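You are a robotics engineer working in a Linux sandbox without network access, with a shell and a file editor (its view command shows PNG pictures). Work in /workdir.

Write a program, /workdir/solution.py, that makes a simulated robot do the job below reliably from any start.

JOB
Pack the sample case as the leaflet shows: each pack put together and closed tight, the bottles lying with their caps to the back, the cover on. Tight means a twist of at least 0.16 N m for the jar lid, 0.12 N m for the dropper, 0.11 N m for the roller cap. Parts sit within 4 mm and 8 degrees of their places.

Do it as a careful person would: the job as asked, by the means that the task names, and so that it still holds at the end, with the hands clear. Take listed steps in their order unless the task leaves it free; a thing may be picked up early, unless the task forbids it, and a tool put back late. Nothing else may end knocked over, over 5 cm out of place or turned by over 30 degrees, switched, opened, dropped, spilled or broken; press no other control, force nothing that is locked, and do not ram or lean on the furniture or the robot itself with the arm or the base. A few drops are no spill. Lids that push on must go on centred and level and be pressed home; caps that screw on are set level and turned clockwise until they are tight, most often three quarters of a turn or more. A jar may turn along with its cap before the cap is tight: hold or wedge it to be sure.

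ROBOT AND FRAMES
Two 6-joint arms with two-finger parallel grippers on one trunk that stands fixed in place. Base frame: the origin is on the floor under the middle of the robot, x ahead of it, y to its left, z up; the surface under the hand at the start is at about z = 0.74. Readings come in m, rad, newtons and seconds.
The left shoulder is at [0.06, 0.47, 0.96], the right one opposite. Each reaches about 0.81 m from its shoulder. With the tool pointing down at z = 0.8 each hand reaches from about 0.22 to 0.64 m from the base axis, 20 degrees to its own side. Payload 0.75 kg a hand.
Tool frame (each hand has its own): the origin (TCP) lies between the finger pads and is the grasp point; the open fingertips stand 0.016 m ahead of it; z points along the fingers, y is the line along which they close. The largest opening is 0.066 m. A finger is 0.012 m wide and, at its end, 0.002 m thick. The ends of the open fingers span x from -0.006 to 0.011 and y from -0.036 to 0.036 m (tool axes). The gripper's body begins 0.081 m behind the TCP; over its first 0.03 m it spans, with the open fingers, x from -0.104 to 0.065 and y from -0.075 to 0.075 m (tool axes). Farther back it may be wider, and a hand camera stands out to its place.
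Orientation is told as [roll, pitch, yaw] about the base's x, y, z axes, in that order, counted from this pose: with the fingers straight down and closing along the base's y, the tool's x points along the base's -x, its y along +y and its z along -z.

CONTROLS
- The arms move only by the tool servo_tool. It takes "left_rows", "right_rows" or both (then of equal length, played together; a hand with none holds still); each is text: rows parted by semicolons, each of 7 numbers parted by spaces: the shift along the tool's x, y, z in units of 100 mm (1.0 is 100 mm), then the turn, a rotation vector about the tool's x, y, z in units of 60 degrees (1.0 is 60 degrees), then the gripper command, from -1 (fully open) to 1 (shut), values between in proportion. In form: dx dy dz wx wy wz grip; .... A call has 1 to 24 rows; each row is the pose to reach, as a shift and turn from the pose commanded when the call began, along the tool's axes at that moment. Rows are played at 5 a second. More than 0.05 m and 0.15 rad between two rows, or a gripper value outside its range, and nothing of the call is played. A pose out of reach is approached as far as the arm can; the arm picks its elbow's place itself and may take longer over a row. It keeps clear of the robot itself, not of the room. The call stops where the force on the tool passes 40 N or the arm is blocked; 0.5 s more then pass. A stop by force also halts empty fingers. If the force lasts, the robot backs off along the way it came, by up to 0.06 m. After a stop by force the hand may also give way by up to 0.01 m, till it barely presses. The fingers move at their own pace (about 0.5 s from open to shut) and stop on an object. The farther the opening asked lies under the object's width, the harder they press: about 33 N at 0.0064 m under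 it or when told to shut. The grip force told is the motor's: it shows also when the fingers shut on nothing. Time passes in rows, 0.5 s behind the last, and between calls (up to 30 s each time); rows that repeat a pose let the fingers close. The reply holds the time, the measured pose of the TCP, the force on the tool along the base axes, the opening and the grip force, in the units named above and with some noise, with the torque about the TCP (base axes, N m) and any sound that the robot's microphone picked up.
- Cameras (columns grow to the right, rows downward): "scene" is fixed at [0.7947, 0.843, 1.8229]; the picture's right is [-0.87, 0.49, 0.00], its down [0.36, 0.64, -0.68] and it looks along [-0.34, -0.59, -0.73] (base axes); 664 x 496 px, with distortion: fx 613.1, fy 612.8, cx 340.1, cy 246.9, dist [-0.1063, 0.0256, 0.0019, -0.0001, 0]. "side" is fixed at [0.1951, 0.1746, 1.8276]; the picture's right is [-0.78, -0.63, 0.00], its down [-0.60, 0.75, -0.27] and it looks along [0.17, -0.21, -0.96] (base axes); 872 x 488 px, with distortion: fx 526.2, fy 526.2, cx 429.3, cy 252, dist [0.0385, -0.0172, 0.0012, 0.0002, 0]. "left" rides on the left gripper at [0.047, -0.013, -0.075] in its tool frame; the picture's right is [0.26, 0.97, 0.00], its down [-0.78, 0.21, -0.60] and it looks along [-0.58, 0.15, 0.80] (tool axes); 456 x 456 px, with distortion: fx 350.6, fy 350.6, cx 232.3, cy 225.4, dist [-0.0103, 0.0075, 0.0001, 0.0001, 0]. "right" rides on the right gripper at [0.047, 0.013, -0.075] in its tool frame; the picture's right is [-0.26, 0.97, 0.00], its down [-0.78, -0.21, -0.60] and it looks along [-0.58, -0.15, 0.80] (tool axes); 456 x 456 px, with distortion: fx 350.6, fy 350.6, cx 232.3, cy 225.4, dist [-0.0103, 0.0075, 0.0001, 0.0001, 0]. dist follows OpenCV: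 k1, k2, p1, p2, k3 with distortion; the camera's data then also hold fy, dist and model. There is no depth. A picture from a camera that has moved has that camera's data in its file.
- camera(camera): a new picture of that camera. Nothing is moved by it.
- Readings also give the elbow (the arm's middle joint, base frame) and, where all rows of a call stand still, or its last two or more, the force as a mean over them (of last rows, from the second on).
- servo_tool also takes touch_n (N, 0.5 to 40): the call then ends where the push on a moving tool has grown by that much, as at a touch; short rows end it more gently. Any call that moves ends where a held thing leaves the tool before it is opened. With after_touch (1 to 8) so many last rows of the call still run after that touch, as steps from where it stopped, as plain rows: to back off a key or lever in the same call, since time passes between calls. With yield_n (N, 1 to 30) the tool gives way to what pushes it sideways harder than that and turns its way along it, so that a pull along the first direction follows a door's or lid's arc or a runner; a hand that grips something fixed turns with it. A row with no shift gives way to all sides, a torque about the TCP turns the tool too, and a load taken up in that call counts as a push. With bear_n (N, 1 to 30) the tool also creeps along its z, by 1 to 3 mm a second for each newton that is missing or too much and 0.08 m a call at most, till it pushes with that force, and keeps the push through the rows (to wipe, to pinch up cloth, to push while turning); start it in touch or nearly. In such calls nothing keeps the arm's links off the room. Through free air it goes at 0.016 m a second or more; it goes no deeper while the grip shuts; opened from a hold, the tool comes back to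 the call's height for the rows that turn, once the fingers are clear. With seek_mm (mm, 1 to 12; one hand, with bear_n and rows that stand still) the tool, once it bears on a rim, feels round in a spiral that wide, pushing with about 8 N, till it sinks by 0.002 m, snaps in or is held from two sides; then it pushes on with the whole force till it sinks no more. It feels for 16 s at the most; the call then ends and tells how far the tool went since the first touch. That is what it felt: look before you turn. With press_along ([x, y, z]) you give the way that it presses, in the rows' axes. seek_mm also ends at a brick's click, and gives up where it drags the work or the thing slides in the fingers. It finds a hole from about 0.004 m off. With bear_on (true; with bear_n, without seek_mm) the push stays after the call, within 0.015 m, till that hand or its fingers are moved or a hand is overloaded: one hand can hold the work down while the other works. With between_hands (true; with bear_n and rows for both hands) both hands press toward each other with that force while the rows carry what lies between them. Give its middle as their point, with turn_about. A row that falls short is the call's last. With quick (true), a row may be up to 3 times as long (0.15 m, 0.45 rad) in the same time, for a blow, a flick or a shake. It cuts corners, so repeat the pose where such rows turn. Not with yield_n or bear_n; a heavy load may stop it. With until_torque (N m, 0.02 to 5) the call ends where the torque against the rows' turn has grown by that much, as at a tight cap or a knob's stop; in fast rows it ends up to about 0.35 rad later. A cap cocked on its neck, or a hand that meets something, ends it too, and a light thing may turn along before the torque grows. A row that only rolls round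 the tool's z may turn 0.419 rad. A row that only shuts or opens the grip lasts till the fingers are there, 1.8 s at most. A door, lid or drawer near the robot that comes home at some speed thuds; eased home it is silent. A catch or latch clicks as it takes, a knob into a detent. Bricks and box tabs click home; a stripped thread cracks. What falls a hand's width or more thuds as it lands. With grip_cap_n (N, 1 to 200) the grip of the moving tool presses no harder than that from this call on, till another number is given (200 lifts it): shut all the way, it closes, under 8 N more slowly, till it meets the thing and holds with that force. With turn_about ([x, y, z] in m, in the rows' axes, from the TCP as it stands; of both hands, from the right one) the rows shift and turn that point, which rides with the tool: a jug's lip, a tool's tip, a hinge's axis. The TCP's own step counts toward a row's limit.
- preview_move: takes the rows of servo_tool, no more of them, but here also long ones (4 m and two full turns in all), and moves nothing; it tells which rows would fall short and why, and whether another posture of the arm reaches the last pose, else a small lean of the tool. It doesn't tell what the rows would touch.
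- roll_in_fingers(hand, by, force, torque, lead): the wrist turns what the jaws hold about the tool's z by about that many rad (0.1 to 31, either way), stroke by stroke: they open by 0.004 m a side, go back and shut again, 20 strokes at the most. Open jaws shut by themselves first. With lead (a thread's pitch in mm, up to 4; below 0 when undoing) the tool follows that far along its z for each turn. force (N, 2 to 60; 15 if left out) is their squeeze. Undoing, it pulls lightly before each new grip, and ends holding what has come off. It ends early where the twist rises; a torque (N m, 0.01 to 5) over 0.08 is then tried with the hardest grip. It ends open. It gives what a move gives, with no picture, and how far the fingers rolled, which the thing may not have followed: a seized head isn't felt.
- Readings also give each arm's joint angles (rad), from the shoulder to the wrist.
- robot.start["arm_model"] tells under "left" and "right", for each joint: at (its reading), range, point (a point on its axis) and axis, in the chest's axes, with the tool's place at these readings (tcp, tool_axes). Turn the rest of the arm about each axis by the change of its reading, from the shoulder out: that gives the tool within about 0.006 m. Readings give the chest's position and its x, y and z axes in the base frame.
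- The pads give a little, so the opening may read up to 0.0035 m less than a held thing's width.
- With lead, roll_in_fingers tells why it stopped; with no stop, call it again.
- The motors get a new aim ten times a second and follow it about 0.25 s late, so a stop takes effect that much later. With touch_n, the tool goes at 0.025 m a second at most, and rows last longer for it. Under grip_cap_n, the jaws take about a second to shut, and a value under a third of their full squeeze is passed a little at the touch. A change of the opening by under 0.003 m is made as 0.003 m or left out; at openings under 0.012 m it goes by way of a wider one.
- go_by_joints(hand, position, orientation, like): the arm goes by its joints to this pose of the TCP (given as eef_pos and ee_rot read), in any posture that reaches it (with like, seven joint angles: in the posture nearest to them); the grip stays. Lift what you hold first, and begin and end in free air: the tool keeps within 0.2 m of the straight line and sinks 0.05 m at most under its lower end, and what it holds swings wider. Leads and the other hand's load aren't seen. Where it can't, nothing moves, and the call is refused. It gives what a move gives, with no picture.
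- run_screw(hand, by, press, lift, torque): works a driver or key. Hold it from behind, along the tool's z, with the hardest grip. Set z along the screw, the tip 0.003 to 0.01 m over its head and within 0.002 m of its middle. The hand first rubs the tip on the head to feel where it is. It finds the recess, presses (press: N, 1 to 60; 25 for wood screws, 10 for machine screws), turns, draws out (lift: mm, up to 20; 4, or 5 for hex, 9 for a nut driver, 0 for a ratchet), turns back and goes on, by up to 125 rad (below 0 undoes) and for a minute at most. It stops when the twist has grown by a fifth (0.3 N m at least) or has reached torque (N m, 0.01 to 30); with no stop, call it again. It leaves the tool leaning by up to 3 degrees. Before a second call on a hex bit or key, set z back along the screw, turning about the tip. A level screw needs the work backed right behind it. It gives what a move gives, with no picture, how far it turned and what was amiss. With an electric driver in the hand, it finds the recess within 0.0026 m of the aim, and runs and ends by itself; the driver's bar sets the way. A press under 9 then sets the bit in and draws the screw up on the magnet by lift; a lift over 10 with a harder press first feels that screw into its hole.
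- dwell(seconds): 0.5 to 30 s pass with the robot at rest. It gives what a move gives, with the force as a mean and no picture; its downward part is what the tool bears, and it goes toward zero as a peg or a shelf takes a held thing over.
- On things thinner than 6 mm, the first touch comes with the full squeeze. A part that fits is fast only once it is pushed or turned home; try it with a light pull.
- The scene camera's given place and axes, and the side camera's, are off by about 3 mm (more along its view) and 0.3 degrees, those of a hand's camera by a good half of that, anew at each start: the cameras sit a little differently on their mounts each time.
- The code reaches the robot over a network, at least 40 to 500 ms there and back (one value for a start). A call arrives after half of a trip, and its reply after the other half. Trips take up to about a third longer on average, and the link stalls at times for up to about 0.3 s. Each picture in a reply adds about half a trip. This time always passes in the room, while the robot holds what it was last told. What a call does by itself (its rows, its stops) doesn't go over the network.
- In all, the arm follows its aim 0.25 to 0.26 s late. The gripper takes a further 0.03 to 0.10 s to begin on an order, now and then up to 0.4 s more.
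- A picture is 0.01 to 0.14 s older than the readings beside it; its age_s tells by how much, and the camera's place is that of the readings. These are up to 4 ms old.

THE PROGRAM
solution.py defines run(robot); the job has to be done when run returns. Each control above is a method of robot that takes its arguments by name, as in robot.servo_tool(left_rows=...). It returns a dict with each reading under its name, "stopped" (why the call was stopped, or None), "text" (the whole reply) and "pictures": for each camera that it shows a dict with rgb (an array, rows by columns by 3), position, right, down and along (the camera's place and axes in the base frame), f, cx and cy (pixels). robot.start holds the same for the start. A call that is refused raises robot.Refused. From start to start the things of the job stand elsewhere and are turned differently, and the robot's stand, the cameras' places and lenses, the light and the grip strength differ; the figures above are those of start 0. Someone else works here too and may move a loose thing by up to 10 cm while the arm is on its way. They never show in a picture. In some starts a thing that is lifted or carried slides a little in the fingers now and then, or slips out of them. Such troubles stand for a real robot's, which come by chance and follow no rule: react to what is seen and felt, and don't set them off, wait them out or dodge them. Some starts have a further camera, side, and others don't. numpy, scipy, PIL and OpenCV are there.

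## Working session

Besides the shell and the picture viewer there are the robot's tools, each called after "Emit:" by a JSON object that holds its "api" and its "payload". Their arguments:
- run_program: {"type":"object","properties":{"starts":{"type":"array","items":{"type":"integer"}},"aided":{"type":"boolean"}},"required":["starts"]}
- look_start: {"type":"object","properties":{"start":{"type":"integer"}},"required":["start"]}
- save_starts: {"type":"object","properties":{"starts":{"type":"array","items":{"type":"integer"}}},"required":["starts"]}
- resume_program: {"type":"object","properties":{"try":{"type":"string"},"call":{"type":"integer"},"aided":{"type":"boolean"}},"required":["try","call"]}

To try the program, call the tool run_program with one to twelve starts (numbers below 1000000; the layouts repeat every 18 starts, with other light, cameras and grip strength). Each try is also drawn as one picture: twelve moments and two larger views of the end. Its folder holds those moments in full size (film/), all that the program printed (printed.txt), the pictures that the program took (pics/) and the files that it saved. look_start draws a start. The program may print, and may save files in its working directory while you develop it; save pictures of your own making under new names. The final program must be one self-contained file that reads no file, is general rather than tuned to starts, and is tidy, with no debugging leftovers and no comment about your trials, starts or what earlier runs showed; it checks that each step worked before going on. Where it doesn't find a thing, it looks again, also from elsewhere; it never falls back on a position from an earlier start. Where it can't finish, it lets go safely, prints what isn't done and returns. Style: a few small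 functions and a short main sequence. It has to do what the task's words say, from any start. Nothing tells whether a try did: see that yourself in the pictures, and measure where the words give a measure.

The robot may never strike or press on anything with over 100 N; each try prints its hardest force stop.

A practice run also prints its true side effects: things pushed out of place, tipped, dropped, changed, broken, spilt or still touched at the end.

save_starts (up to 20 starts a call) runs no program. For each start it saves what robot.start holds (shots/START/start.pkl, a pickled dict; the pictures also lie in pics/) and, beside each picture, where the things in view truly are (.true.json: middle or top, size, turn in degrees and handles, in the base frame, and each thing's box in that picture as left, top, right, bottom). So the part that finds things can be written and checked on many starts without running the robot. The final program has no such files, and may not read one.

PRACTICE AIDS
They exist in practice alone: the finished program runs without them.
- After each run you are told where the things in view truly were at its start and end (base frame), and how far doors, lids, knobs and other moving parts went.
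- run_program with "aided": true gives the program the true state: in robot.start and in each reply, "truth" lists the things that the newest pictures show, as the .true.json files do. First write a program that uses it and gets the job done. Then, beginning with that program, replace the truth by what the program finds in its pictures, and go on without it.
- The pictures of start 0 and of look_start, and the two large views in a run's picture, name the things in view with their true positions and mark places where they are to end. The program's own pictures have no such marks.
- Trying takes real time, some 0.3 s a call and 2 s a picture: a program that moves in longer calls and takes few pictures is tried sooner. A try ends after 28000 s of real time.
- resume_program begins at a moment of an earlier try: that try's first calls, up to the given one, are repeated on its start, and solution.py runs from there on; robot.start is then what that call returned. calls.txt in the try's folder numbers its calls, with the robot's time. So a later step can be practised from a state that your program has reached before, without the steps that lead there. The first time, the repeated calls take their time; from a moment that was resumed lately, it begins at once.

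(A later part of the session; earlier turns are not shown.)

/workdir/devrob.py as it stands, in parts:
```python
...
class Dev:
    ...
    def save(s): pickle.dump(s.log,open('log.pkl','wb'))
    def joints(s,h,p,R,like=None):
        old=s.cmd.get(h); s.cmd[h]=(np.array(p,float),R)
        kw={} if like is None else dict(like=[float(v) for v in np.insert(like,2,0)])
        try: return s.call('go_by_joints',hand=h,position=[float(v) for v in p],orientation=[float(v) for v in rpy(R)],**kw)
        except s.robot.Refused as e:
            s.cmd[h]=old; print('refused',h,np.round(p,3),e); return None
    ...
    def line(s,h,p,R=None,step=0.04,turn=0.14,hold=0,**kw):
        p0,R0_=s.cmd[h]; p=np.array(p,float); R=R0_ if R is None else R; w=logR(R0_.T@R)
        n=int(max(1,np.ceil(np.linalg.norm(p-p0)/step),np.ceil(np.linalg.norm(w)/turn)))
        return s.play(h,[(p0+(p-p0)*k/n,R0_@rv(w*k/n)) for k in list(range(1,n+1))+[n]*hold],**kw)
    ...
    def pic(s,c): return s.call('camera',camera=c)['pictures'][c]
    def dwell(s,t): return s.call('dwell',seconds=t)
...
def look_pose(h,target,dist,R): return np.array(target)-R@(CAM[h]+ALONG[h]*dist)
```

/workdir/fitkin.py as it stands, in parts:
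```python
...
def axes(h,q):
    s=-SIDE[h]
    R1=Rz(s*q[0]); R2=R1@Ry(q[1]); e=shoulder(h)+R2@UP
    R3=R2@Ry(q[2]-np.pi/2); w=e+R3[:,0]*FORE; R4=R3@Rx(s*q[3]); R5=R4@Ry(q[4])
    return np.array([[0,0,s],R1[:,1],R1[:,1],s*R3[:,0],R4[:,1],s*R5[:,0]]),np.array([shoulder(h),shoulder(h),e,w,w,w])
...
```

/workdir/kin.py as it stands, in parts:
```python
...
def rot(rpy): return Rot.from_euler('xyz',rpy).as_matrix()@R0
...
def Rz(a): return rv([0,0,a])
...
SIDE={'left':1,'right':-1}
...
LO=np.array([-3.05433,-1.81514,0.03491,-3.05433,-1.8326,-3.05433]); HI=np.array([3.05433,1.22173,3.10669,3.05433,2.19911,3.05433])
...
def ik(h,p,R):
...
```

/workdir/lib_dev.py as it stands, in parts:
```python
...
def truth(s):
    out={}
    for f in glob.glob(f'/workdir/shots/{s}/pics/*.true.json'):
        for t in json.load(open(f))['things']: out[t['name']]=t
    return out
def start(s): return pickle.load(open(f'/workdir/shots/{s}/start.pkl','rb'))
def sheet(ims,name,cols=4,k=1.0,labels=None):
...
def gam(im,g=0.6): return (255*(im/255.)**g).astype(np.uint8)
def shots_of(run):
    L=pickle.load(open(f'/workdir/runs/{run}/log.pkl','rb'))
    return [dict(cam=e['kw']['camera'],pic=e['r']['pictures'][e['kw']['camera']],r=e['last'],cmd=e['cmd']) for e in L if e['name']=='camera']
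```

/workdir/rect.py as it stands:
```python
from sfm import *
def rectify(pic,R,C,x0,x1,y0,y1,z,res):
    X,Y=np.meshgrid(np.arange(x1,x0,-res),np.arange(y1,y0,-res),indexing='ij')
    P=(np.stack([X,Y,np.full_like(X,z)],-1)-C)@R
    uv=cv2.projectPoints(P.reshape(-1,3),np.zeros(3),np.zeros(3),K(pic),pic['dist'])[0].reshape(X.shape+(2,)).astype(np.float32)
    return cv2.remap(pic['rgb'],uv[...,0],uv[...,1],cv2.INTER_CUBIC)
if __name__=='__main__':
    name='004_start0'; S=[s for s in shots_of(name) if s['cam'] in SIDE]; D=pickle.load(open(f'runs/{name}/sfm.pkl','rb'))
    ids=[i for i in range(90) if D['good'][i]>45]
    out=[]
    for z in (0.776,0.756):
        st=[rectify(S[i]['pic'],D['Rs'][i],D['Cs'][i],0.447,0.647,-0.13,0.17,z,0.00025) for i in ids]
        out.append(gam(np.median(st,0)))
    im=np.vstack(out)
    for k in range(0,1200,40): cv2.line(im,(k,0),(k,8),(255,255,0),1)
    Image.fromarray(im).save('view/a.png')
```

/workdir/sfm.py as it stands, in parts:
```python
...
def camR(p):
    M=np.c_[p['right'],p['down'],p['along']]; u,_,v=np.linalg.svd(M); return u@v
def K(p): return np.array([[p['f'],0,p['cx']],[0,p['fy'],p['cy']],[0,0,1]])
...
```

```bash
cd /workdir; cat > solution.py <<'E'
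import sys; sys.path.insert(0,'/workdir')
from devrob import *
G=np.array([[x,y,z] for x in(-.104,.065) for y in(-.075,.075) for z in(-.081,-.13)]+[[0,y,.016] for y in (-.036,.036)]+[[0,0,-.25]])
def run(robot):
    d=Dev(robot); rng=np.random.default_rng(2)
    T={t['name']:np.array(t['centre']) for t in robot.start['truth']}
    case=T['sample case']
    home={'left':[0.3,0.36,1.05],'right':[0.3,-0.36,1.05]}
    def gohome(h): d.joints(h,home[h],rot([0,0,0]),ik(h,home[h],rot([0,0,0]))[0])
    for h in SIDE: gohome(h)
    def views(h,target,count,zmin,dist):
        L=[]
        for it in range(20000):
            if len(L)==count: break
            R=Rz(rng.uniform(-3.1,3.1))@rot([rng.uniform(-.4,.4),rng.uniform(-.7,.8),0])
            p=look_pose(h,target+rng.normal(0,.008,3),rng.uniform(*dist),R)
            W=G@R.T+p
            if W[:,2].min()<zmin or W[:,0].max()>case[0]+0.13 or p[1]*SIDE[h]<-0.12 or p[0]<0.28: continue
            qs=[q for q in ik(h,p,R) if abs(q[3])<1.3 and (q>LO+.1).all() and (q<HI-.1).all() and q[2]>0.45 and q[4]>0.4]
            if qs: L.append((qs[0][5],p,R,qs[0]))
        for _,p,R,q in sorted(L,key=lambda a:a[0]):
            if d.joints(h,p,R,q) is not None: d.dwell(1); d.pic(h); d.log[-1]['what']=what
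    for h,names in (('left',['cream jar','jar liner','jar lid','inner cup','case cover']),('right',['powder compact','roller insert','roller cap','dropper bottle','roller bottle','perfume bottle','perfume cap','dropper'])):
        what='case'; views(h,case,8,0.92,(.25,.35))
        for what in names: views(h,T[what],8,0.86 if h=='left' else 0.89,(.17,.25) if h=='left' else (.19,.26))
        gohome(h)
    # fingers against the leaflet
    for h in SIDE:
        d.joints(h,[0.55,0.12*SIDE[h],0.95],rot([0,-0.6,-0.4*SIDE[h]]))
        for g in (-1,-.6,-.2,.2,.6,1):
            d.line(h,*d.cmd[h],hold=5,grip=g); d.pic(h); d.log[-1]['what']='fingers'
        d.line(h,*d.cmd[h],hold=2,grip=-1); gohome(h)
    # each hand seen by the other
    h='left'; d.joints(h,[0.40,0.14,0.95],Rz(-1.57)@rot([0,-0.9,0]))
    for yaw in (-1.57,-0.8,0,0.8,1.57,2.4,3.1):
        d.joints('right',[0.36,-0.06,0.97],Rz(yaw)@rot([0,0,0])); d.dwell(1); d.pic('left'); d.log[-1]['what']='hand'
    d.save()
E
```

```text
(no output)
```

Emit:
{"api": "run_program", "payload": {"starts": [0], "aided": true}}

```text
start 0: the program ran to its end; ended at 566 s after 416 calls; force stops 0; side effects: none; picture: runs/005_start0/film.png
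truly, at the start (base frame, m): cream jar middle [0.368, 0.353, 0.766], turned -46.0 degrees; inner cup middle [0.39, 0.081, 0.764], turned 134.0 degrees; jar liner middle [0.412, 0.242, 0.754], turned -90.0 degrees; dropper bottle middle [0.37, -0.296, 0.788], turned -54.0 degrees; roller bottle middle [0.395, -0.395, 0.781], turned 110.0 degrees; perfume bottle middle [0.583, -0.396, 0.791], turned -65.0 degrees; powder compact middle [0.402, -0.164, 0.759], turned 66.0 degrees; case cover middle [0.557, 0.31, 0.787], turned -90.0 degrees; jar lid middle [0.407, 0.16, 0.758], turned -90.0 degrees; dropper middle [0.587, -0.18, 0.809], turned -90.0 degrees; roller insert middle [0.484, -0.187, 0.757], turned -180.0 degrees; roller cap middle [0.463, -0.253, 0.76], turned 151.0 degrees; perfume cap middle [0.582, -0.296, 0.763], turned 172.0 degrees; kitting board middle [0.502, 0.02, 0.745], turned -90.0 degrees; sample case middle [0.547, 0.02, 0.763], turned -90.0 degrees; dropper hanger middle [0.587, -0.18, 0.782], turned -90.0 degrees
truly, at the end (base frame, m): cream jar middle [0.368, 0.353, 0.766], turned -46.0 degrees; inner cup middle [0.39, 0.081, 0.764], turned 134.0 degrees; jar liner middle [0.412, 0.242, 0.754], turned -90.0 degrees; dropper bottle middle [0.37, -0.296, 0.788], turned -54.0 degrees; roller bottle middle [0.395, -0.395, 0.781], turned 110.0 degrees; perfume bottle middle [0.583, -0.396, 0.791], turned -65.0 degrees; powder compact middle [0.402, -0.164, 0.759], turned 66.0 degrees; case cover middle [0.557, 0.31, 0.787], turned -90.0 degrees; jar lid middle [0.407, 0.16, 0.758], turned -90.0 degrees; dropper middle [0.587, -0.18, 0.809], turned -90.0 degrees; roller insert middle [0.484, -0.187, 0.757], turned -180.0 degrees; roller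 cap middle [0.463, -0.253, 0.76], turned 151.0 degrees; perfume cap middle [0.582, -0.296, 0.763], turned 172.0 degrees; kitting board middle [0.502, 0.02, 0.745], turned -90.0 degrees; sample case middle [0.547, 0.02, 0.763], turned -90.0 degrees; dropper hanger middle [0.587, -0.18, 0.782], turned -90.0 degrees
```

```bash
cd /workdir; sed -i "s/cmd=e\['cmd'\])/cmd=e['cmd'],what=e.get('what'))/" lib_dev.py; python3 -c "
from lib_dev import *
S=shots_of('005_start0')
print([(i,s['what']) for i,s in enumerate(S) if i==0 or S[i-1]['what']!=s['what']])
ids=[i for i,s in enumerate(S) if s['what'] in ('fingers','hand')]
ids=ids[:6]+ids[12:18]
sheet([gam(S[i]['pic']['rgb']) for i in ids],'a',labels=ids)
"
```

```text
[(0, 'case'), (8, 'cream jar'), (16, 'jar liner'), (24, 'jar lid'), (32, 'inner cup'), (40, 'case cover'), (48, 'case'), (56, 'powder compact'), (64, 'roller insert'), (72, 'roller cap'), (80, 'dropper bottle'), (88, 'roller bottle'), (96, 'perfume bottle'), (104, 'perfume cap'), (112, 'dropper'), (120, 'fingers'), (132, 'hand')]
```

View /workdir/view/a.png

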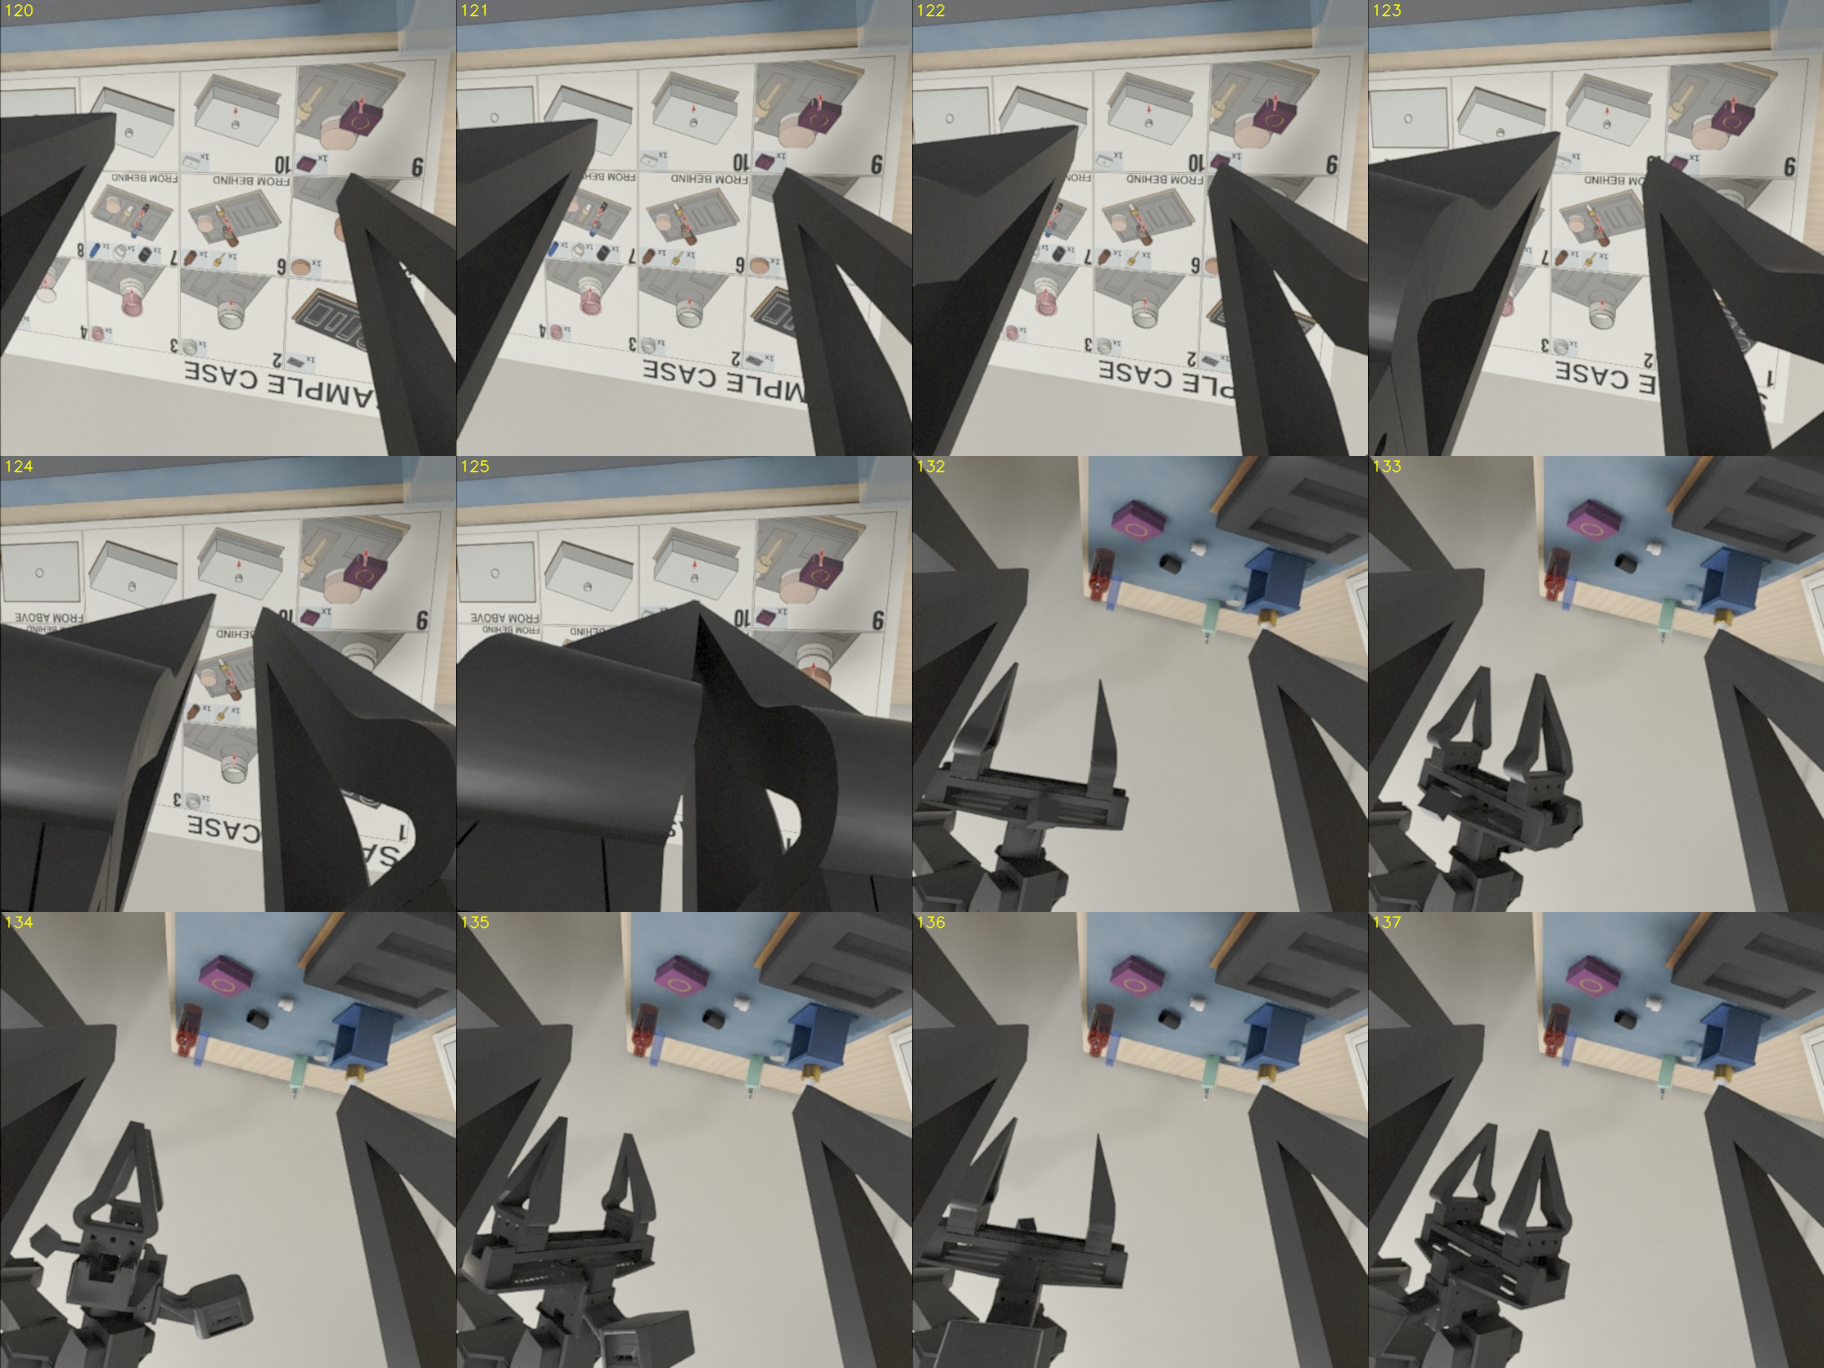

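```bash
cd /workdir; cat >> rect.py <<'E'
def crop_at(pic,P,half,R=None,C=None,size=230,up=True):
    R=camR(pic) if R is None else R; C=pic['position'] if C is None else C
    z=np.asarray(P)-C; dist=np.linalg.norm(z); z/=dist; x=np.cross(z,[0,0,1]); x/=np.linalg.norm(x); y=np.cross(z,x)
    a,b=np.meshgrid(np.linspace(-half,half,size),np.linspace(-half,half,size))
    W=(z*dist+a[...,None]*x+b[...,None]*y)@R
    uv=cv2.projectPoints(W.reshape(-1,3),np.zeros(3),np.zeros(3),K(pic),pic['dist'])[0].reshape(size,size,2).astype(np.float32)
    return cv2.remap(pic['rgb'],uv[...,0],uv[...,1],cv2.INTER_CUBIC)
E
python3 -c "
from rect import *
S=shots_of('005_start0'); T=truth(0)
ims=[]
for n in ['cream jar','jar liner','jar lid','inner cup','case cover','powder compact']:
    P=np.array(T[n]['centre'])+[0,0,0.025*(n=='case cover')]
    ims+=[gam(crop_at(s['pic'],P,0.04),.8) for s in S if s['what']==n]
sheet(ims,'a',8)
ims=[]
for n in ['roller insert','roller cap','dropper bottle','roller bottle','perfume bottle','perfume cap','dropper']:
    ims+=[gam(crop_at(s['pic'],T[n]['centre'],max(T[n]['size'])*0.5+0.01),.8) for s in S if s['what']==n]
sheet(ims,'b',8)
"
```

```text
(no output)
```

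View /workdir/view/a.png

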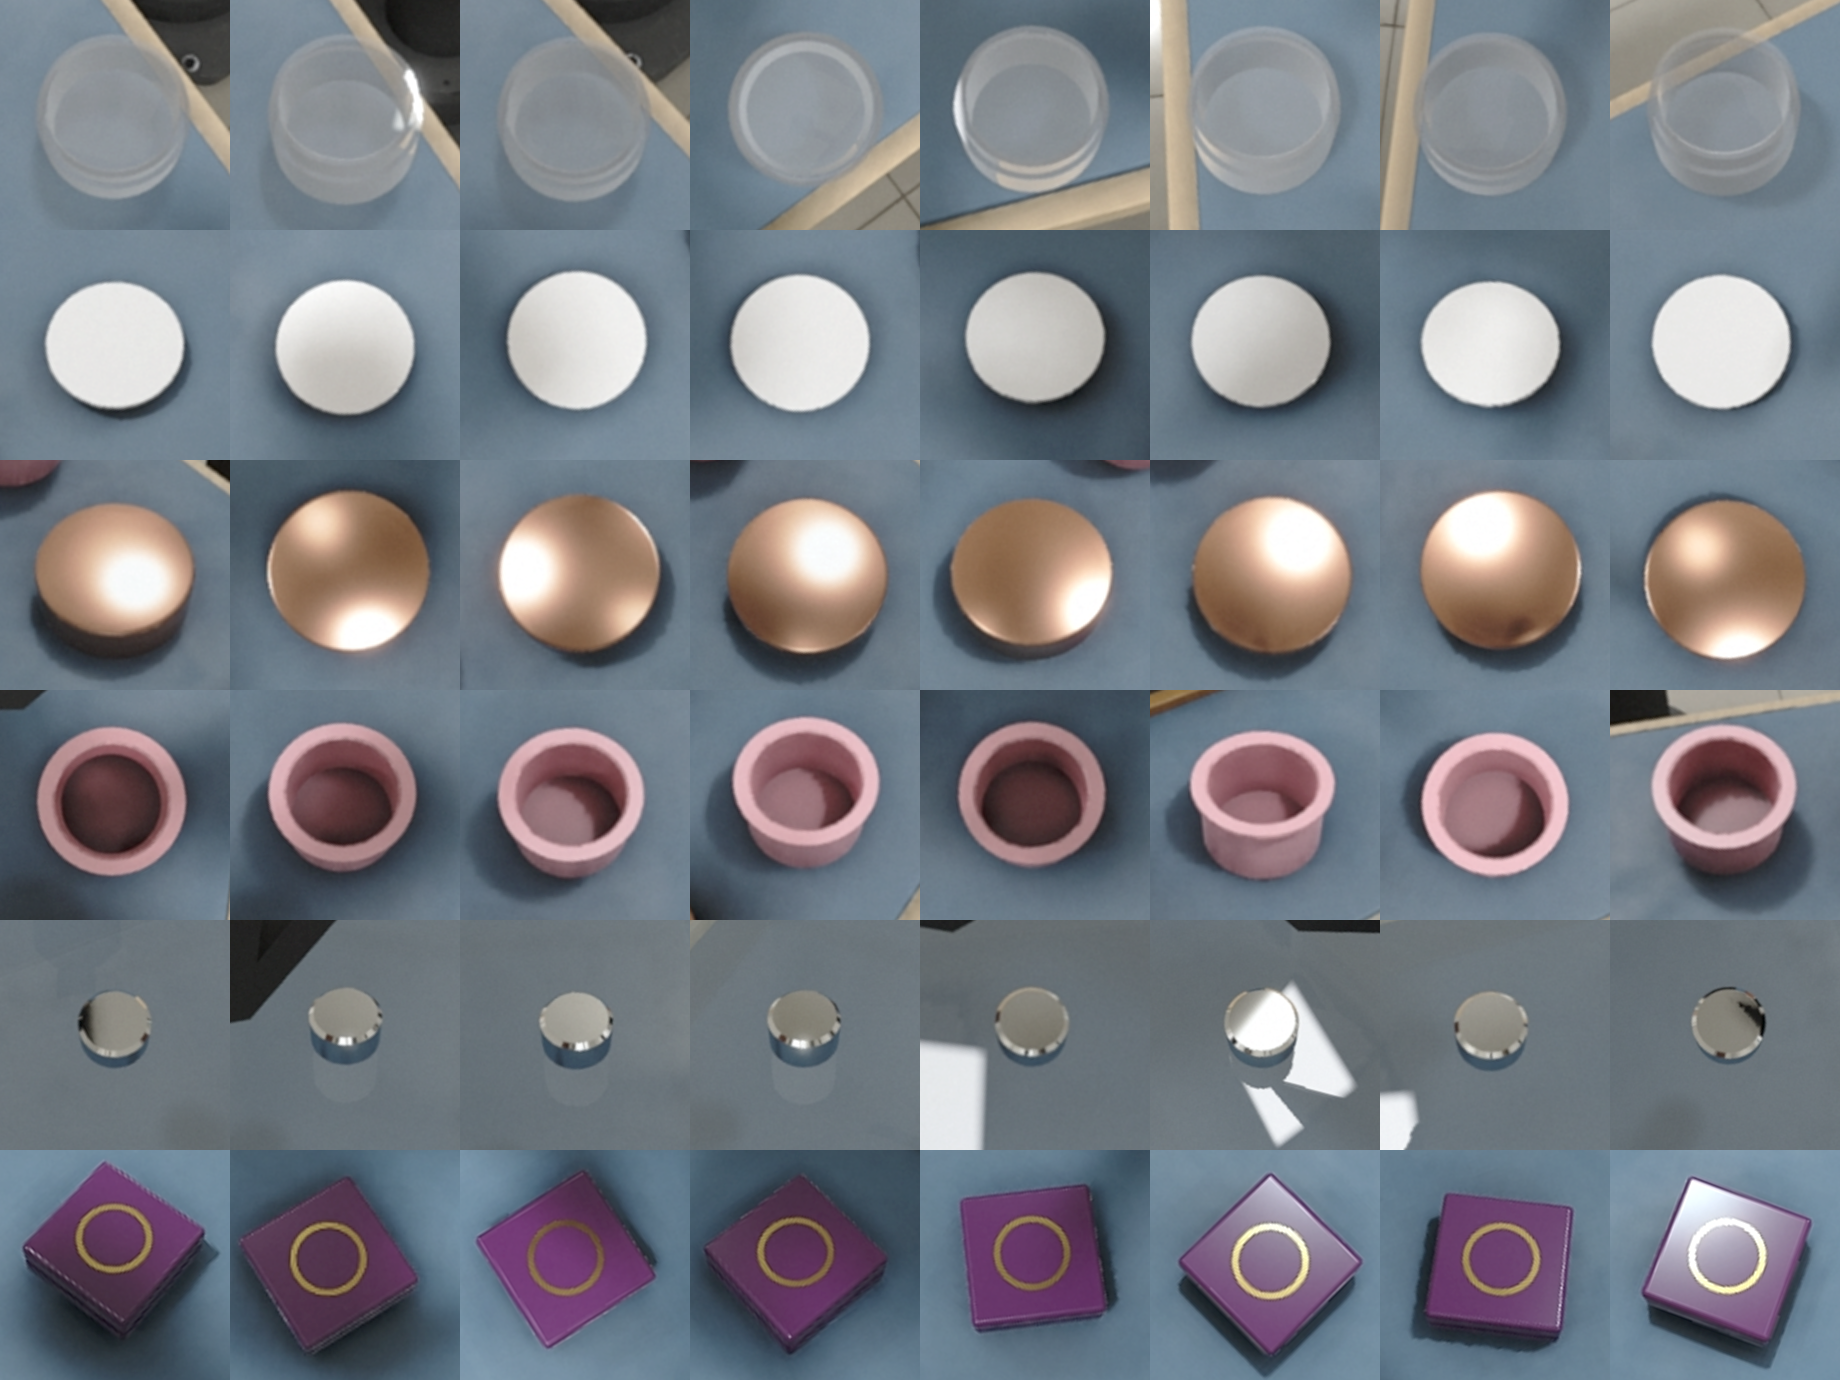

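View /workdir/view/b.png

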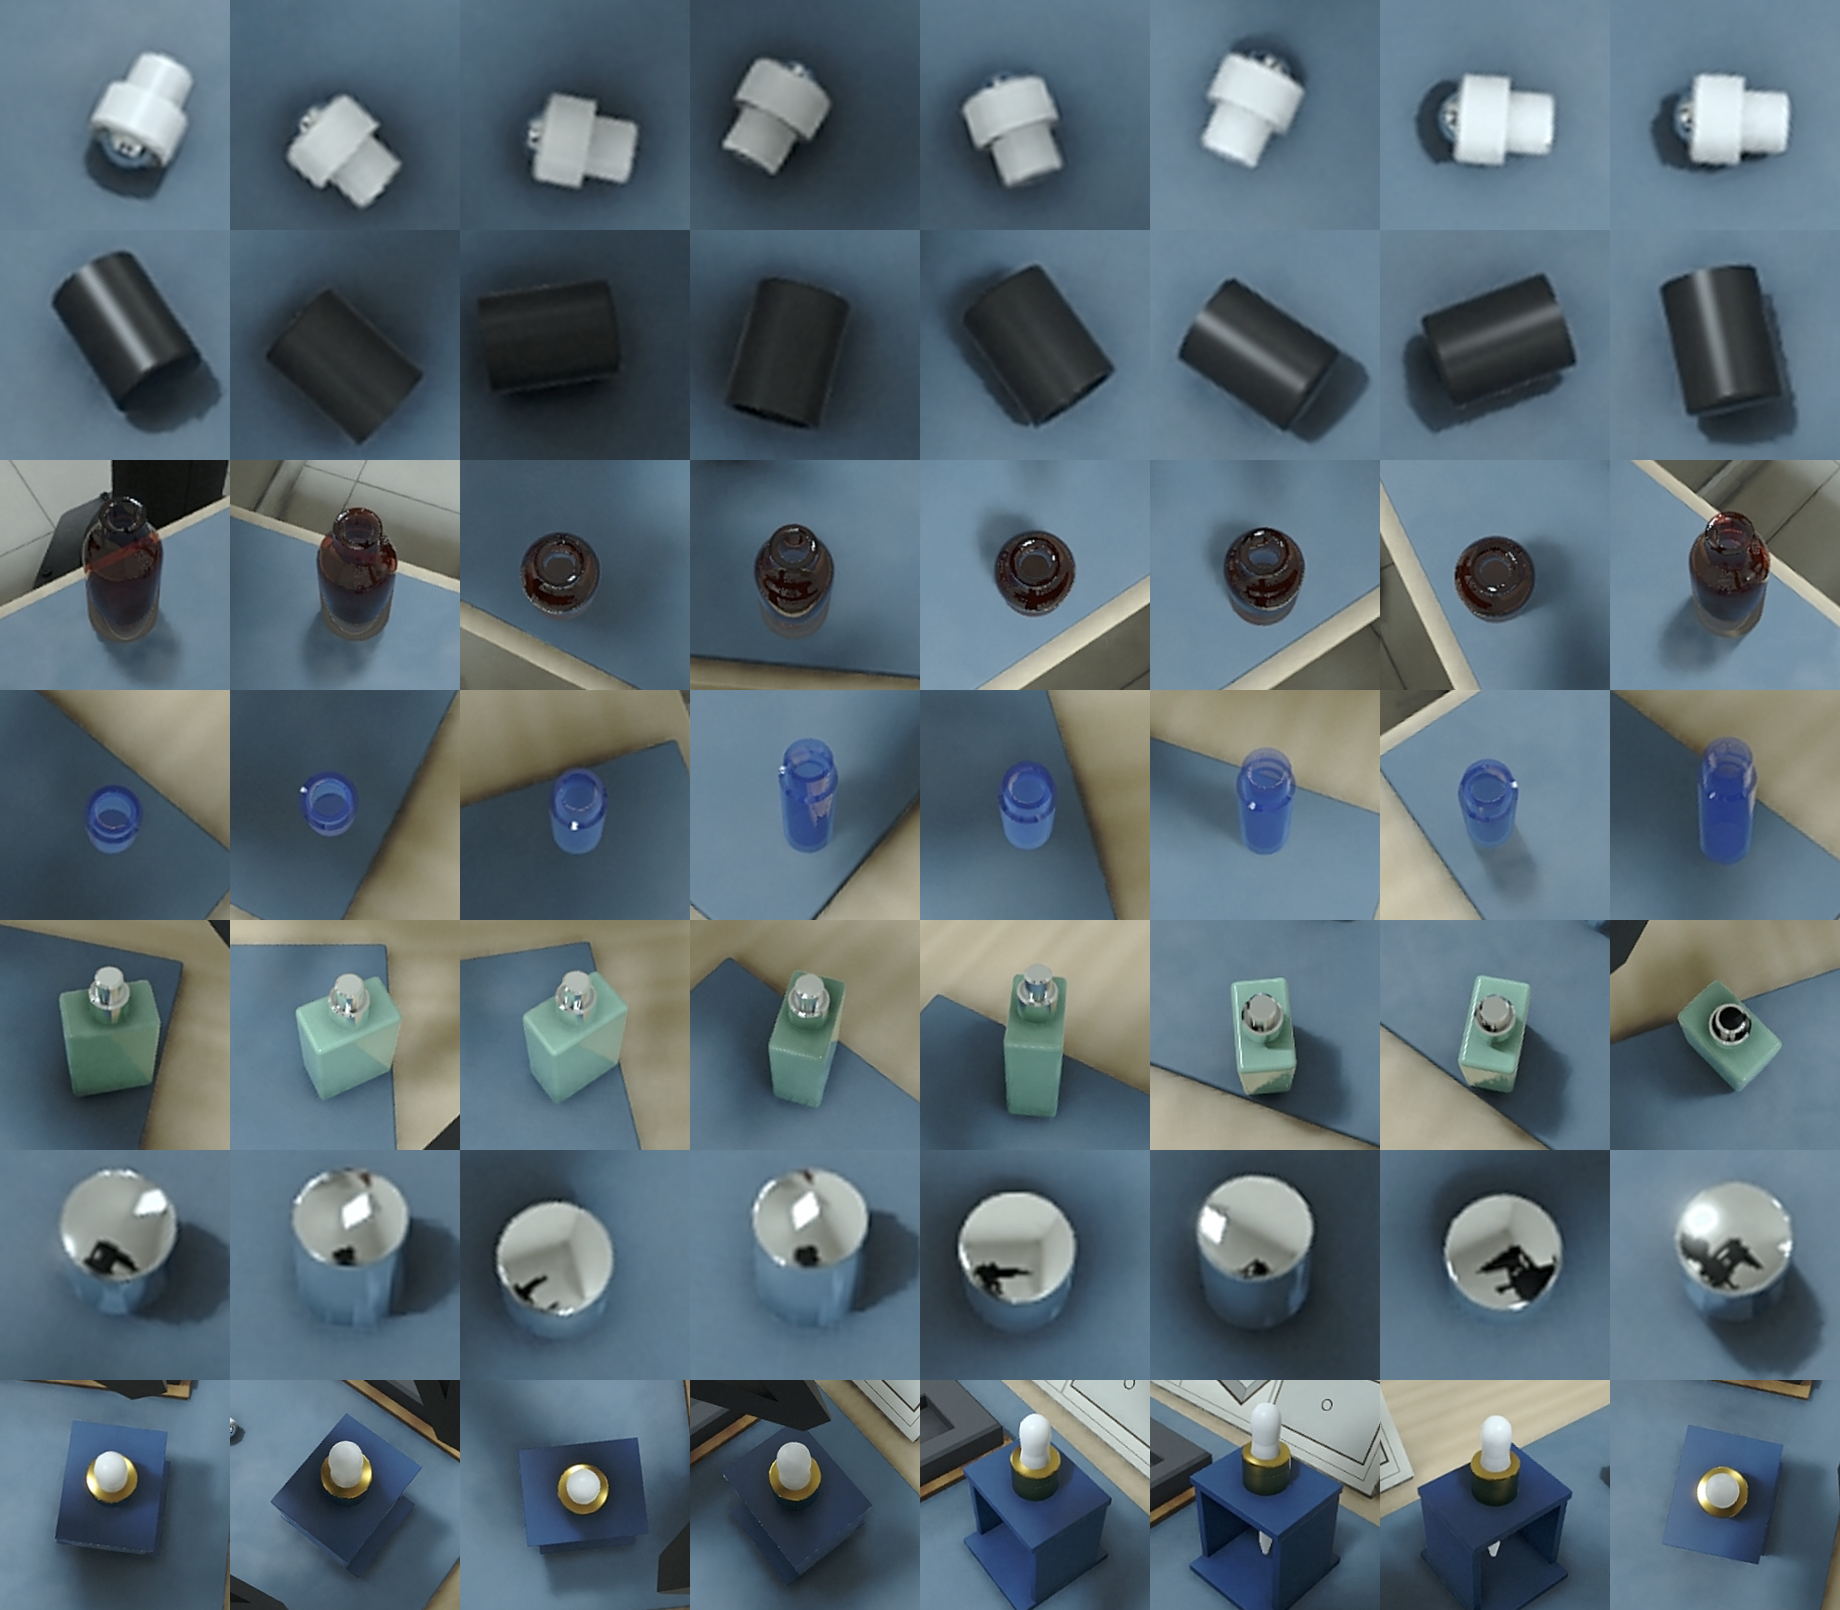

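```bash
cd /workdir; mkdir -p src; cat > src/a_geom.py <<'E'
"""Packs the sample case as its leaflet shows, with two arms and their hand cameras.

Everything is found by fitting the edges of known shapes to pictures. The arms and their cameras are
first calibrated on the case; each grasp, joint and placement is then measured again at close range.
"""
import itertools
from collections import namedtuple

import cv2
import numpy as np
from scipy.spatial import ConvexHull
from scipy.spatial.transform import Rotation

MM, DEG = 0.001, np.pi / 180
X, Y, Z = np.eye(3)
norm, inv = np.linalg.norm, np.linalg.inv


class Trouble(Exception):
    """A step did not work; it may be tried again."""


# ---------------------------------------------------------------- poses (4 x 4 matrices)

def screw(step):
    """The pose that shifts by step[:3] and turns by the rotation vector step[3:]."""
    pose = np.eye(4)
    pose[:3, :3] = cv2.Rodrigues(np.array(step[3:], float))[0]
    pose[:3, 3] = step[:3]
    return pose


def unscrew(pose):
    return np.r_[pose[:3, 3], Rotation.from_matrix(pose[:3, :3]).as_rotvec()]


def shift(by):
    pose = np.eye(4)
    pose[:3, 3] = by
    return pose


def turn(by):
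    return screw([0, 0, 0, *by])


def frame(origin, z, y):
    """The pose at origin with this z axis and its y axis as near to y as may be."""
    pose = shift(origin)
    pose[:3, 2] = unit(z)
    pose[:3, 0] = unit(np.cross(y, z))
    pose[:3, 1] = np.cross(pose[:3, 2], pose[:3, 0])
    return pose


def carry(pose, points):
    return np.asarray(points) @ pose[:3, :3].T + pose[:3, 3]


def unit(vector):
    return np.asarray(vector) / (norm(vector, axis=-1, keepdims=True) + 1e-12)


def angle(a, b):
    return np.arccos(np.clip(unit(a) @ unit(b), -1, 1))


def heading(azimuth):
    return np.array([np.cos(azimuth), np.sin(azimuth), 0.0])


def between(a, b, share):
    return a @ screw(unscrew(inv(a) @ b) * share)


# ---------------------------------------------------------------- shapes (sizes given in mm)

def ring(radius, z, x=0, y=0, count=48):
    return np.array([radius * heading(a) + [x, y, z] for a in np.arange(count) * 2 * np.pi / count])


def rectangle(length, width, z, x=0, y=0):
    return np.array([[x + i * length / 2, y + j * width / 2, z] for i, j in ((1, 1), (-1, 1), (-1, -1), (1, -1))])


def lathe(*profile):
    return np.vstack([ring(radius, z) for radius, z in profile])


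def block(length, width, foot, top, x=0, y=0):
    return np.vstack([rectangle(length, width, z, x, y) for z in (foot, top)])


def hull_edges(hull):
    """Each edge of a convex hull as (start, end, normal of one face, normal of the other)."""
    normals = hull.equations[:, :3]
    return [(*hull.points[np.delete(corners, k)], normals[i], normals[j])
            for i, corners in enumerate(hull.simplices) for k, j in enumerate(hull.neighbors[i])
            if j > i and normals[i] @ normals[j] < 0.9999]


class Shape:
    """Convex pieces plus outlines drawn on them, with points along every edge that a camera may see."""

    def __init__(self, *pieces, marks=(), step=2.0, clear=False):
        hulls = [ConvexHull(np.asarray(piece) * MM) for piece in pieces]
        self.planes = [np.unique(hull.equations.round(7), axis=0) for hull in hulls]
        self.corners = np.vstack([hull.points[hull.vertices] for hull in hulls])
        self.middle = (self.corners.min(0) + self.corners.max(0)) / 2
        self.radius = norm(self.corners - self.middle, axis=1).max()
        self.clear = clear
        edges = [edge for hull in hulls for edge in hull_edges(hull)]
        edges += [(a * MM, b * MM, Z, -Z) for mark in marks for a, b in zip(mark, np.roll(mark, 1, 0))]
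        samples = []
        for a, b, one, other in edges:
            count = max(1, round(norm(b - a) / (step * MM)))
            samples += [(a + (b - a) * (k + 0.5) / count, b - a, one, other) for k in range(count)]
        samples = np.array(samples)
        self.points, self.tangents, self.faces = samples[:, 0], unit(samples[:, 1]), samples[:, 2:]
        self.sharp = (self.faces[:, 0] * self.faces[:, 1]).sum(1) < 0.45

    def distance(self, points):
        """About how far the points lie outside the shape (below zero inside)."""
        return np.min([(points @ p[:, :3].T + p[:, 3]).max(-1) for p in self.planes], axis=0)

    def hides(self, points, eye, margin):
        """Which points cannot be seen from eye, with the shape grown by margin."""
        hidden = np.zeros(len(points), bool)
        for planes in self.planes:
            start = points @ planes[:, :3].T + planes[:, 3] - margin
            rate = (eye - points) @ planes[:, :3].T + 1e-12
            cross = -start / rate
            enter = np.where(rate < 0, cross, 0).max(1, initial=0)
            hidden |= enter < np.where(rate > 0, cross, 1).min(1, initial=1)
        return hidden

    def outline(self, eye):
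        """Points and tangents of the creases and silhouettes that show from eye."""
        front = np.einsum('nkj,nj->nk', self.faces, eye - self.points) > 0
        shown = np.flatnonzero((front[:, 0] != front[:, 1]) | (self.sharp & (front[:, 0] | self.clear)))
        if not self.clear:
            shown = shown[~self.hides(self.points[shown], eye, -0.2 * MM)]
        return self.points[shown], self.tangents[shown]
E
cat > src/c_vision.py <<'E'


# ---------------------------------------------------------------- pictures

def sample(image, pixels):
    """The image at these (column, row) places, zero outside it."""
    flat = pixels.reshape(-1, 2).astype(np.float32)
    grid = np.pad(flat, ((0, -len(flat) % 256 + 256), (0, 0))).reshape(-1, 256, 2)
    values = cv2.remap(image, grid, None, cv2.INTER_LINEAR).reshape(-1, image.shape[2])
    return values[:len(flat)].reshape(*pixels.shape[:-1], image.shape[2])


class View:
    """An undistorted picture with its edges, and the pose that its camera was said to have."""

    def __init__(self, picture):
        self.focus = np.array([picture['f'], picture.get('fy', picture['f'])])
        self.centre = np.array([picture['cx'], picture['cy']])
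        matrix = np.r_[np.c_[np.diag(self.focus), self.centre], [Z]]
        self.size = np.array(picture['rgb'].shape[1::-1])
        maps = cv2.initUndistortRectifyMap(matrix, np.array(picture.get('dist', np.zeros(5)), float), None, matrix,
                                           tuple(map(int, self.size)), cv2.CV_32FC1)
        rgb = cv2.remap(np.float32(picture['rgb']), *maps, cv2.INTER_CUBIC, borderMode=cv2.BORDER_REPLICATE)
        self.rgb = cv2.GaussianBlur(rgb, (0, 0), 0.7)
        across, down = (cv2.Scharr(self.rgb, -1, *order, scale=1 / 32) for order in ((1, 0), (0, 1)))
        xx, xy, yy = (across * across).sum(2), (across * down).sum(2), (down * down).sum(2)
        faint = (2.5 + 0.025 * cv2.blur(self.rgb.mean(2), (9, 9))) ** 2
        self.tensor = np.dstack([xx, xy, yy, faint])
        self.flow = np.dstack([xx - yy, 2 * xy]) / (xx + yy + faint)[..., None]
        self.told = frame(picture['position'], picture['along'], picture['down'])
        self.pose = self.told
        self.blockers = []

    def project(self, points):
        return points[..., :2] / np.maximum(points[..., 2:], 0.005) * self.focus + self.centre

    def inside(self, pixels, border=3):
        return ((pixels > border) & (pixels < self.size - 1 - border)).all(-1)

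    def normals(self, points, tangents):
        """The directions in the picture across edges that are given in the camera's frame."""
        along = tangents[..., :2] * points[..., 2:] - points[..., :2] * tangents[..., 2:]
        return unit(along[..., ::-1] * [1, -1])

    def hidden(self, points, but=()):
        """Which points (in the camera's frame) lie behind known things other than these."""
        hidden = np.zeros(len(points), bool)
        for owner, shape, pose, margin in self.blockers if len(points) else ():
            middle = carry(pose, shape.middle)
            share = np.clip(points @ middle / (points ** 2).sum(1), 0, 1)
            near = norm(points * share[:, None] - middle, axis=1) < shape.radius + 0.005
            if owner not in but and near.any():
                back = inv(pose)
                hidden[near] |= shape.hides(carry(back, points[near]), back[:3, 3], margin)
        return hidden

    def outline(self, shape, pose, but=()):
        """The edge points and tangents of a shape at this pose (in the camera's frame) that are in sight."""
        points, tangents = shape.outline(inv(pose)[:3, 3])
        seen = carry(pose, points)
        keep = np.flatnonzero(self.inside(self.project(seen)) & (seen[:, 2] > 0.02))
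        keep = keep[~self.hidden(seen[keep], but)]
        return points[keep], tangents[keep]

    def agreement(self, outline, poses, blur=0.0):
        """For each pose, the sum over the outline of how clearly the picture has an edge along it (0 to 1 each)."""
        flow = cv2.GaussianBlur(self.flow, (0, 0), blur) if blur else self.flow
        points = outline[0] @ np.swapaxes(poses[..., :3, :3], -1, -2) + poses[..., None, :3, 3]
        first = poses.reshape(-1, 4, 4)[poses.size // 32]
        u, v = self.normals(carry(first, outline[0]), outline[1] @ first[:3, :3].T).T
        return (sample(flow, self.project(points)) * np.c_[u * u - v * v, 2 * u * v]).sum((-1, -2))

    def edges(self, outline, pose, reach):
        """How far (pixels) the picture's edges lie off the outline, their weights, and the rates by a step of pose."""
        points = carry(pose, outline[0])
        normals = self.normals(points, outline[1] @ pose[:3, :3].T)
        steps = np.arange(-np.ceil(reach) - 1, np.ceil(reach) + 2)
        across = self.project(points)[:, None] + steps[:, None] * normals[:, None]
        aside = (normals[:, ::-1] * [1, -1])[:, None]
        xx, xy, yy, faint = np.moveaxis(sum(sample(self.tensor, across + k * aside) for k in (-1, 0, 1)) / 3, -1, 0)
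        u, v = normals.T[..., None]
        power = np.maximum(u * u * xx + 2 * u * v * xy + v * v * yy, 1e-6)
        clearness = np.maximum(2 * power - xx - yy, 0) / (xx + yy + faint + 1e-6)
        before, peak, after = (np.log(power)[:, k:len(steps) - 2 + k] for k in range(3))
        offsets = steps[1:-1] + (after - before) / np.maximum(2 * (2 * peak - before - after), 1e-6)
        weights = clearness[:, 1:-1] ** 2 * np.exp(-2 * (offsets / reach) ** 2) * ((peak > before) & (peak >= after))
        best = np.arange(len(points)), weights.argmax(1)
        pull = normals * self.focus / points[:, 2:]
        pull = np.c_[pull, -(pull * points[:, :2]).sum(1) / points[:, 2]] @ pose[:3, :3]
        return np.clip(offsets[best], -reach, reach), weights[best], np.c_[pull, np.cross(outline[0], pull)]


Sight = namedtuple('Sight', 'view shape but', defaults=[()])
Fit = namedtuple('Fit', 'x spread match count information')


def small_step(a, b):
    """The step from pose a to the nearby pose b, in a's axes."""
    m = a[:3, :3].T @ b[:3, :3]
    return np.r_[(b[:3, 3] - a[:3, 3]) @ a[:3, :3], np.array([m[2, 1] - m[1, 2], m[0, 2] - m[2, 0], m[1, 0] - m[0, 1]]) / 2]


def fit(sights, place, spread, reaches=(6, 6, 4, 3, 2, 2, 2), x=None):
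    """Finds the x, near zero within spread, for which the shapes at the poses place(x) best lie on the edges."""
    spread = np.asarray(spread, float)
    x = np.zeros(len(spread)) if x is None else np.array(x, float)
    free = np.flatnonzero(spread)
    for count, reach in enumerate(reaches):
        poses = place(x)
        if count % 3 == 0:
            outlines = [s.view.outline(s.shape, pose, s.but) for s, pose in zip(sights, poses)]
            nudged = [place(x + 1e-5 * np.eye(len(x))[i]) for i in free]
            rates = [np.array([small_step(pose, n[k]) for n in nudged]).T / 1e-5 for k, pose in enumerate(poses)]
        information, gradient, match = np.diag(spread[free] ** -2.0), -x[free] / spread[free] ** 2, []
        for sight, outline, pose, rate in zip(sights, outlines, poses, rates):
            offsets, weights, pull = sight.view.edges(outline, pose, reach)
            pull = pull @ rate
            information += pull.T @ (pull * weights[:, None])
            gradient += pull.T @ (weights * offsets)
            match.append(weights.sum())
        x[free] += np.linalg.solve(information, gradient)
    left = np.zeros(len(x))
    left[free] = np.sqrt(np.diag(inv(information)))
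    return Fit(x, left, np.array(match), np.array([len(o[0]) for o in outlines]), information)
E
cat > devvis.py <<'E'
import sys
from lib_dev import *
def load(*parts):
    g={}
    for p in parts: exec(compile(open(f'/workdir/src/{p}.py').read(),f'/workdir/src/{p}.py','exec'),g)
    return g
np.set_printoptions(suppress=True,linewidth=200)
def draw(g,view,items,k=2,box=None):
    im=cv2.resize(gam(np.clip(view.rgb,0,255),.7),None,fx=k,fy=k,interpolation=cv2.INTER_CUBIC)
    for shape,pose,*rest in items:
        o=view.outline(shape,pose,rest[0] if rest else ())
        if not len(o[0]): continue
        uv=view.project(g['carry'](pose,o[0])); off,w,_=view.edges(o,pose,2)
        for (u,v),a in zip(uv,w):
            x,y=int(round((u+.5)*k-.5)),int(round((v+.5)*k-.5)); r=1 if k>1.5 else 0
            im[y:y+1+r,x:x+1+r]=(0,255,0) if a>0.3 else (255,0,0)
    if box is not None:
        u,v,h=box; im=cv2.getRectSubPix(im,(int(2*h*k),int(2*h*k)),(float(round(u*k)),float(round(v*k))))
    return im
E
cat > t2.py <<'E'
from devvis import *
g=load('a_geom','c_vision'); globals().update({k:v for k,v in g.items() if k[0]!='_'})
from kin import SIDE,q6
def case_shape(s):
    return Shape(block(158,254,0,s['base']),np.vstack([rectangle(s['fx'],s['fy'],s['base']),rectangle(s['fx'],s['fy'],26-s['ch']),rectangle(s['fx']-2*s['ch'],s['fy']-2*s['ch'],26)]),step=4,
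      marks=[ring(s['r'],26,s['rx'],s['ry']),rectangle(s['sq'],s['sq'],26,s['sqx'],s['sqy']),rectangle(s['dl'],s['dw'],26,s['dx'],s['dy']),rectangle(s['rl'],s['rw'],26,s['rox'],s['roy']),rectangle(s['pl'],s['pw'],26,s['px'],s['py'])])
s0=dict(base=6,fx=144,fy=240,ch=2,r=26.8,rx=34.5,ry=83.7,sq=48,sqx=-37.5,sqy=83.7,dl=106.5,dw=34.7,dx=0,dy=17.9,rl=81,rw=22,rox=0,roy=-28.7,pl=88.3,pw=42,px=0,py=-82.6)
BOARD=Shape(block(320,880,-10,0,x=-45),step=6)
if __name__=='__main__':
    CASE=case_shape(s0); S=shots_of('004_start0')[2:]; W=shift([0.547,0.02,0.75]); ims=[]
    import time
    for s in S[0:4]+S[45:49]:
        t=time.time(); v=View(s['pic']); t1=time.time()
        T=inv(v.pose)@W; v.blockers=[('case',CASE,T,0)]
        f=fit([Sight(v,CASE,('case',)),Sight(v,BOARD)],lambda x:[inv(screw(x))@T]*2,[.01]*3+[.05]*3,(8,8,6,4,3,2,2,2))
        print(f.x[:3].round(4)*1000,(f.x[3:]/DEG).round(2),(f.spread*1000).round(2),f.match.round(),f.count,t1-t,time.time()-t1)
        T=inv(screw(f.x))@T; ims.append(draw(g,v,[(CASE,T,('case',)),(BOARD,T)]))
    sheet(ims[1:3]+ims[5:7],'a',2)
E
python3 t2.py
```

```text
[1.8 0.5 0. ] [-0.57 -0.39  0.49] [0.52 0.29 0.22 0.72 1.24 0.9 ] [468. 102.] [699 269] 0.02597355842590332 0.019290685653686523
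[-2.9  0.4  0.6] [0.09 0.14 0.26] [0.59 0.46 0.17 1.6  2.07 0.58] [466.  11.] [620  75] 0.03253793716430664 0.015091657638549805
[3.5 0.6 0.9] [-0.53 -0.62  0.17] [0.28 0.22 0.18 0.7  0.81 0.98] [437. 151.] [638 216] 0.020467042922973633 0.015739917755126953
[0.2 2.7 1.5] [ 0.4  -0.35  0.49] [0.37 0.43 0.18 1.29 1.18 0.76] [452.  80.] [661 108] 0.022652864456176758 0.01543426513671875
[-1.7 -2.5 -3.4] [ 0.53  0.26 -0.64] [0.38 0.31 0.22 0.75 0.89 0.7 ] [554. 178.] [707 284] 0.022628068923950195 0.01793384552001953
[ 2.5 -2.9 -0.3] [-1.04  0.04 -0.68] [0.6  0.5  0.14 1.67 2.03 0.63] [360.  56.] [620  72] 0.020624399185180664 0.014720678329467773
[-1.1 -1.  -3.1] [ 0.62 -0.19 -0.64] [0.45 0.37 0.21 1.07 1.29 0.56] [487.  73.] [707 107] 0.02118515968322754 0.01563858985900879
[ 0.4 -0.7 -2. ] [ 0.06 -0.73 -0.72] [0.62 0.54 0.27 1.37 1.53 0.55] [485.  93.] [662 179] 0.021609783172607422 0.015841245651245117
```

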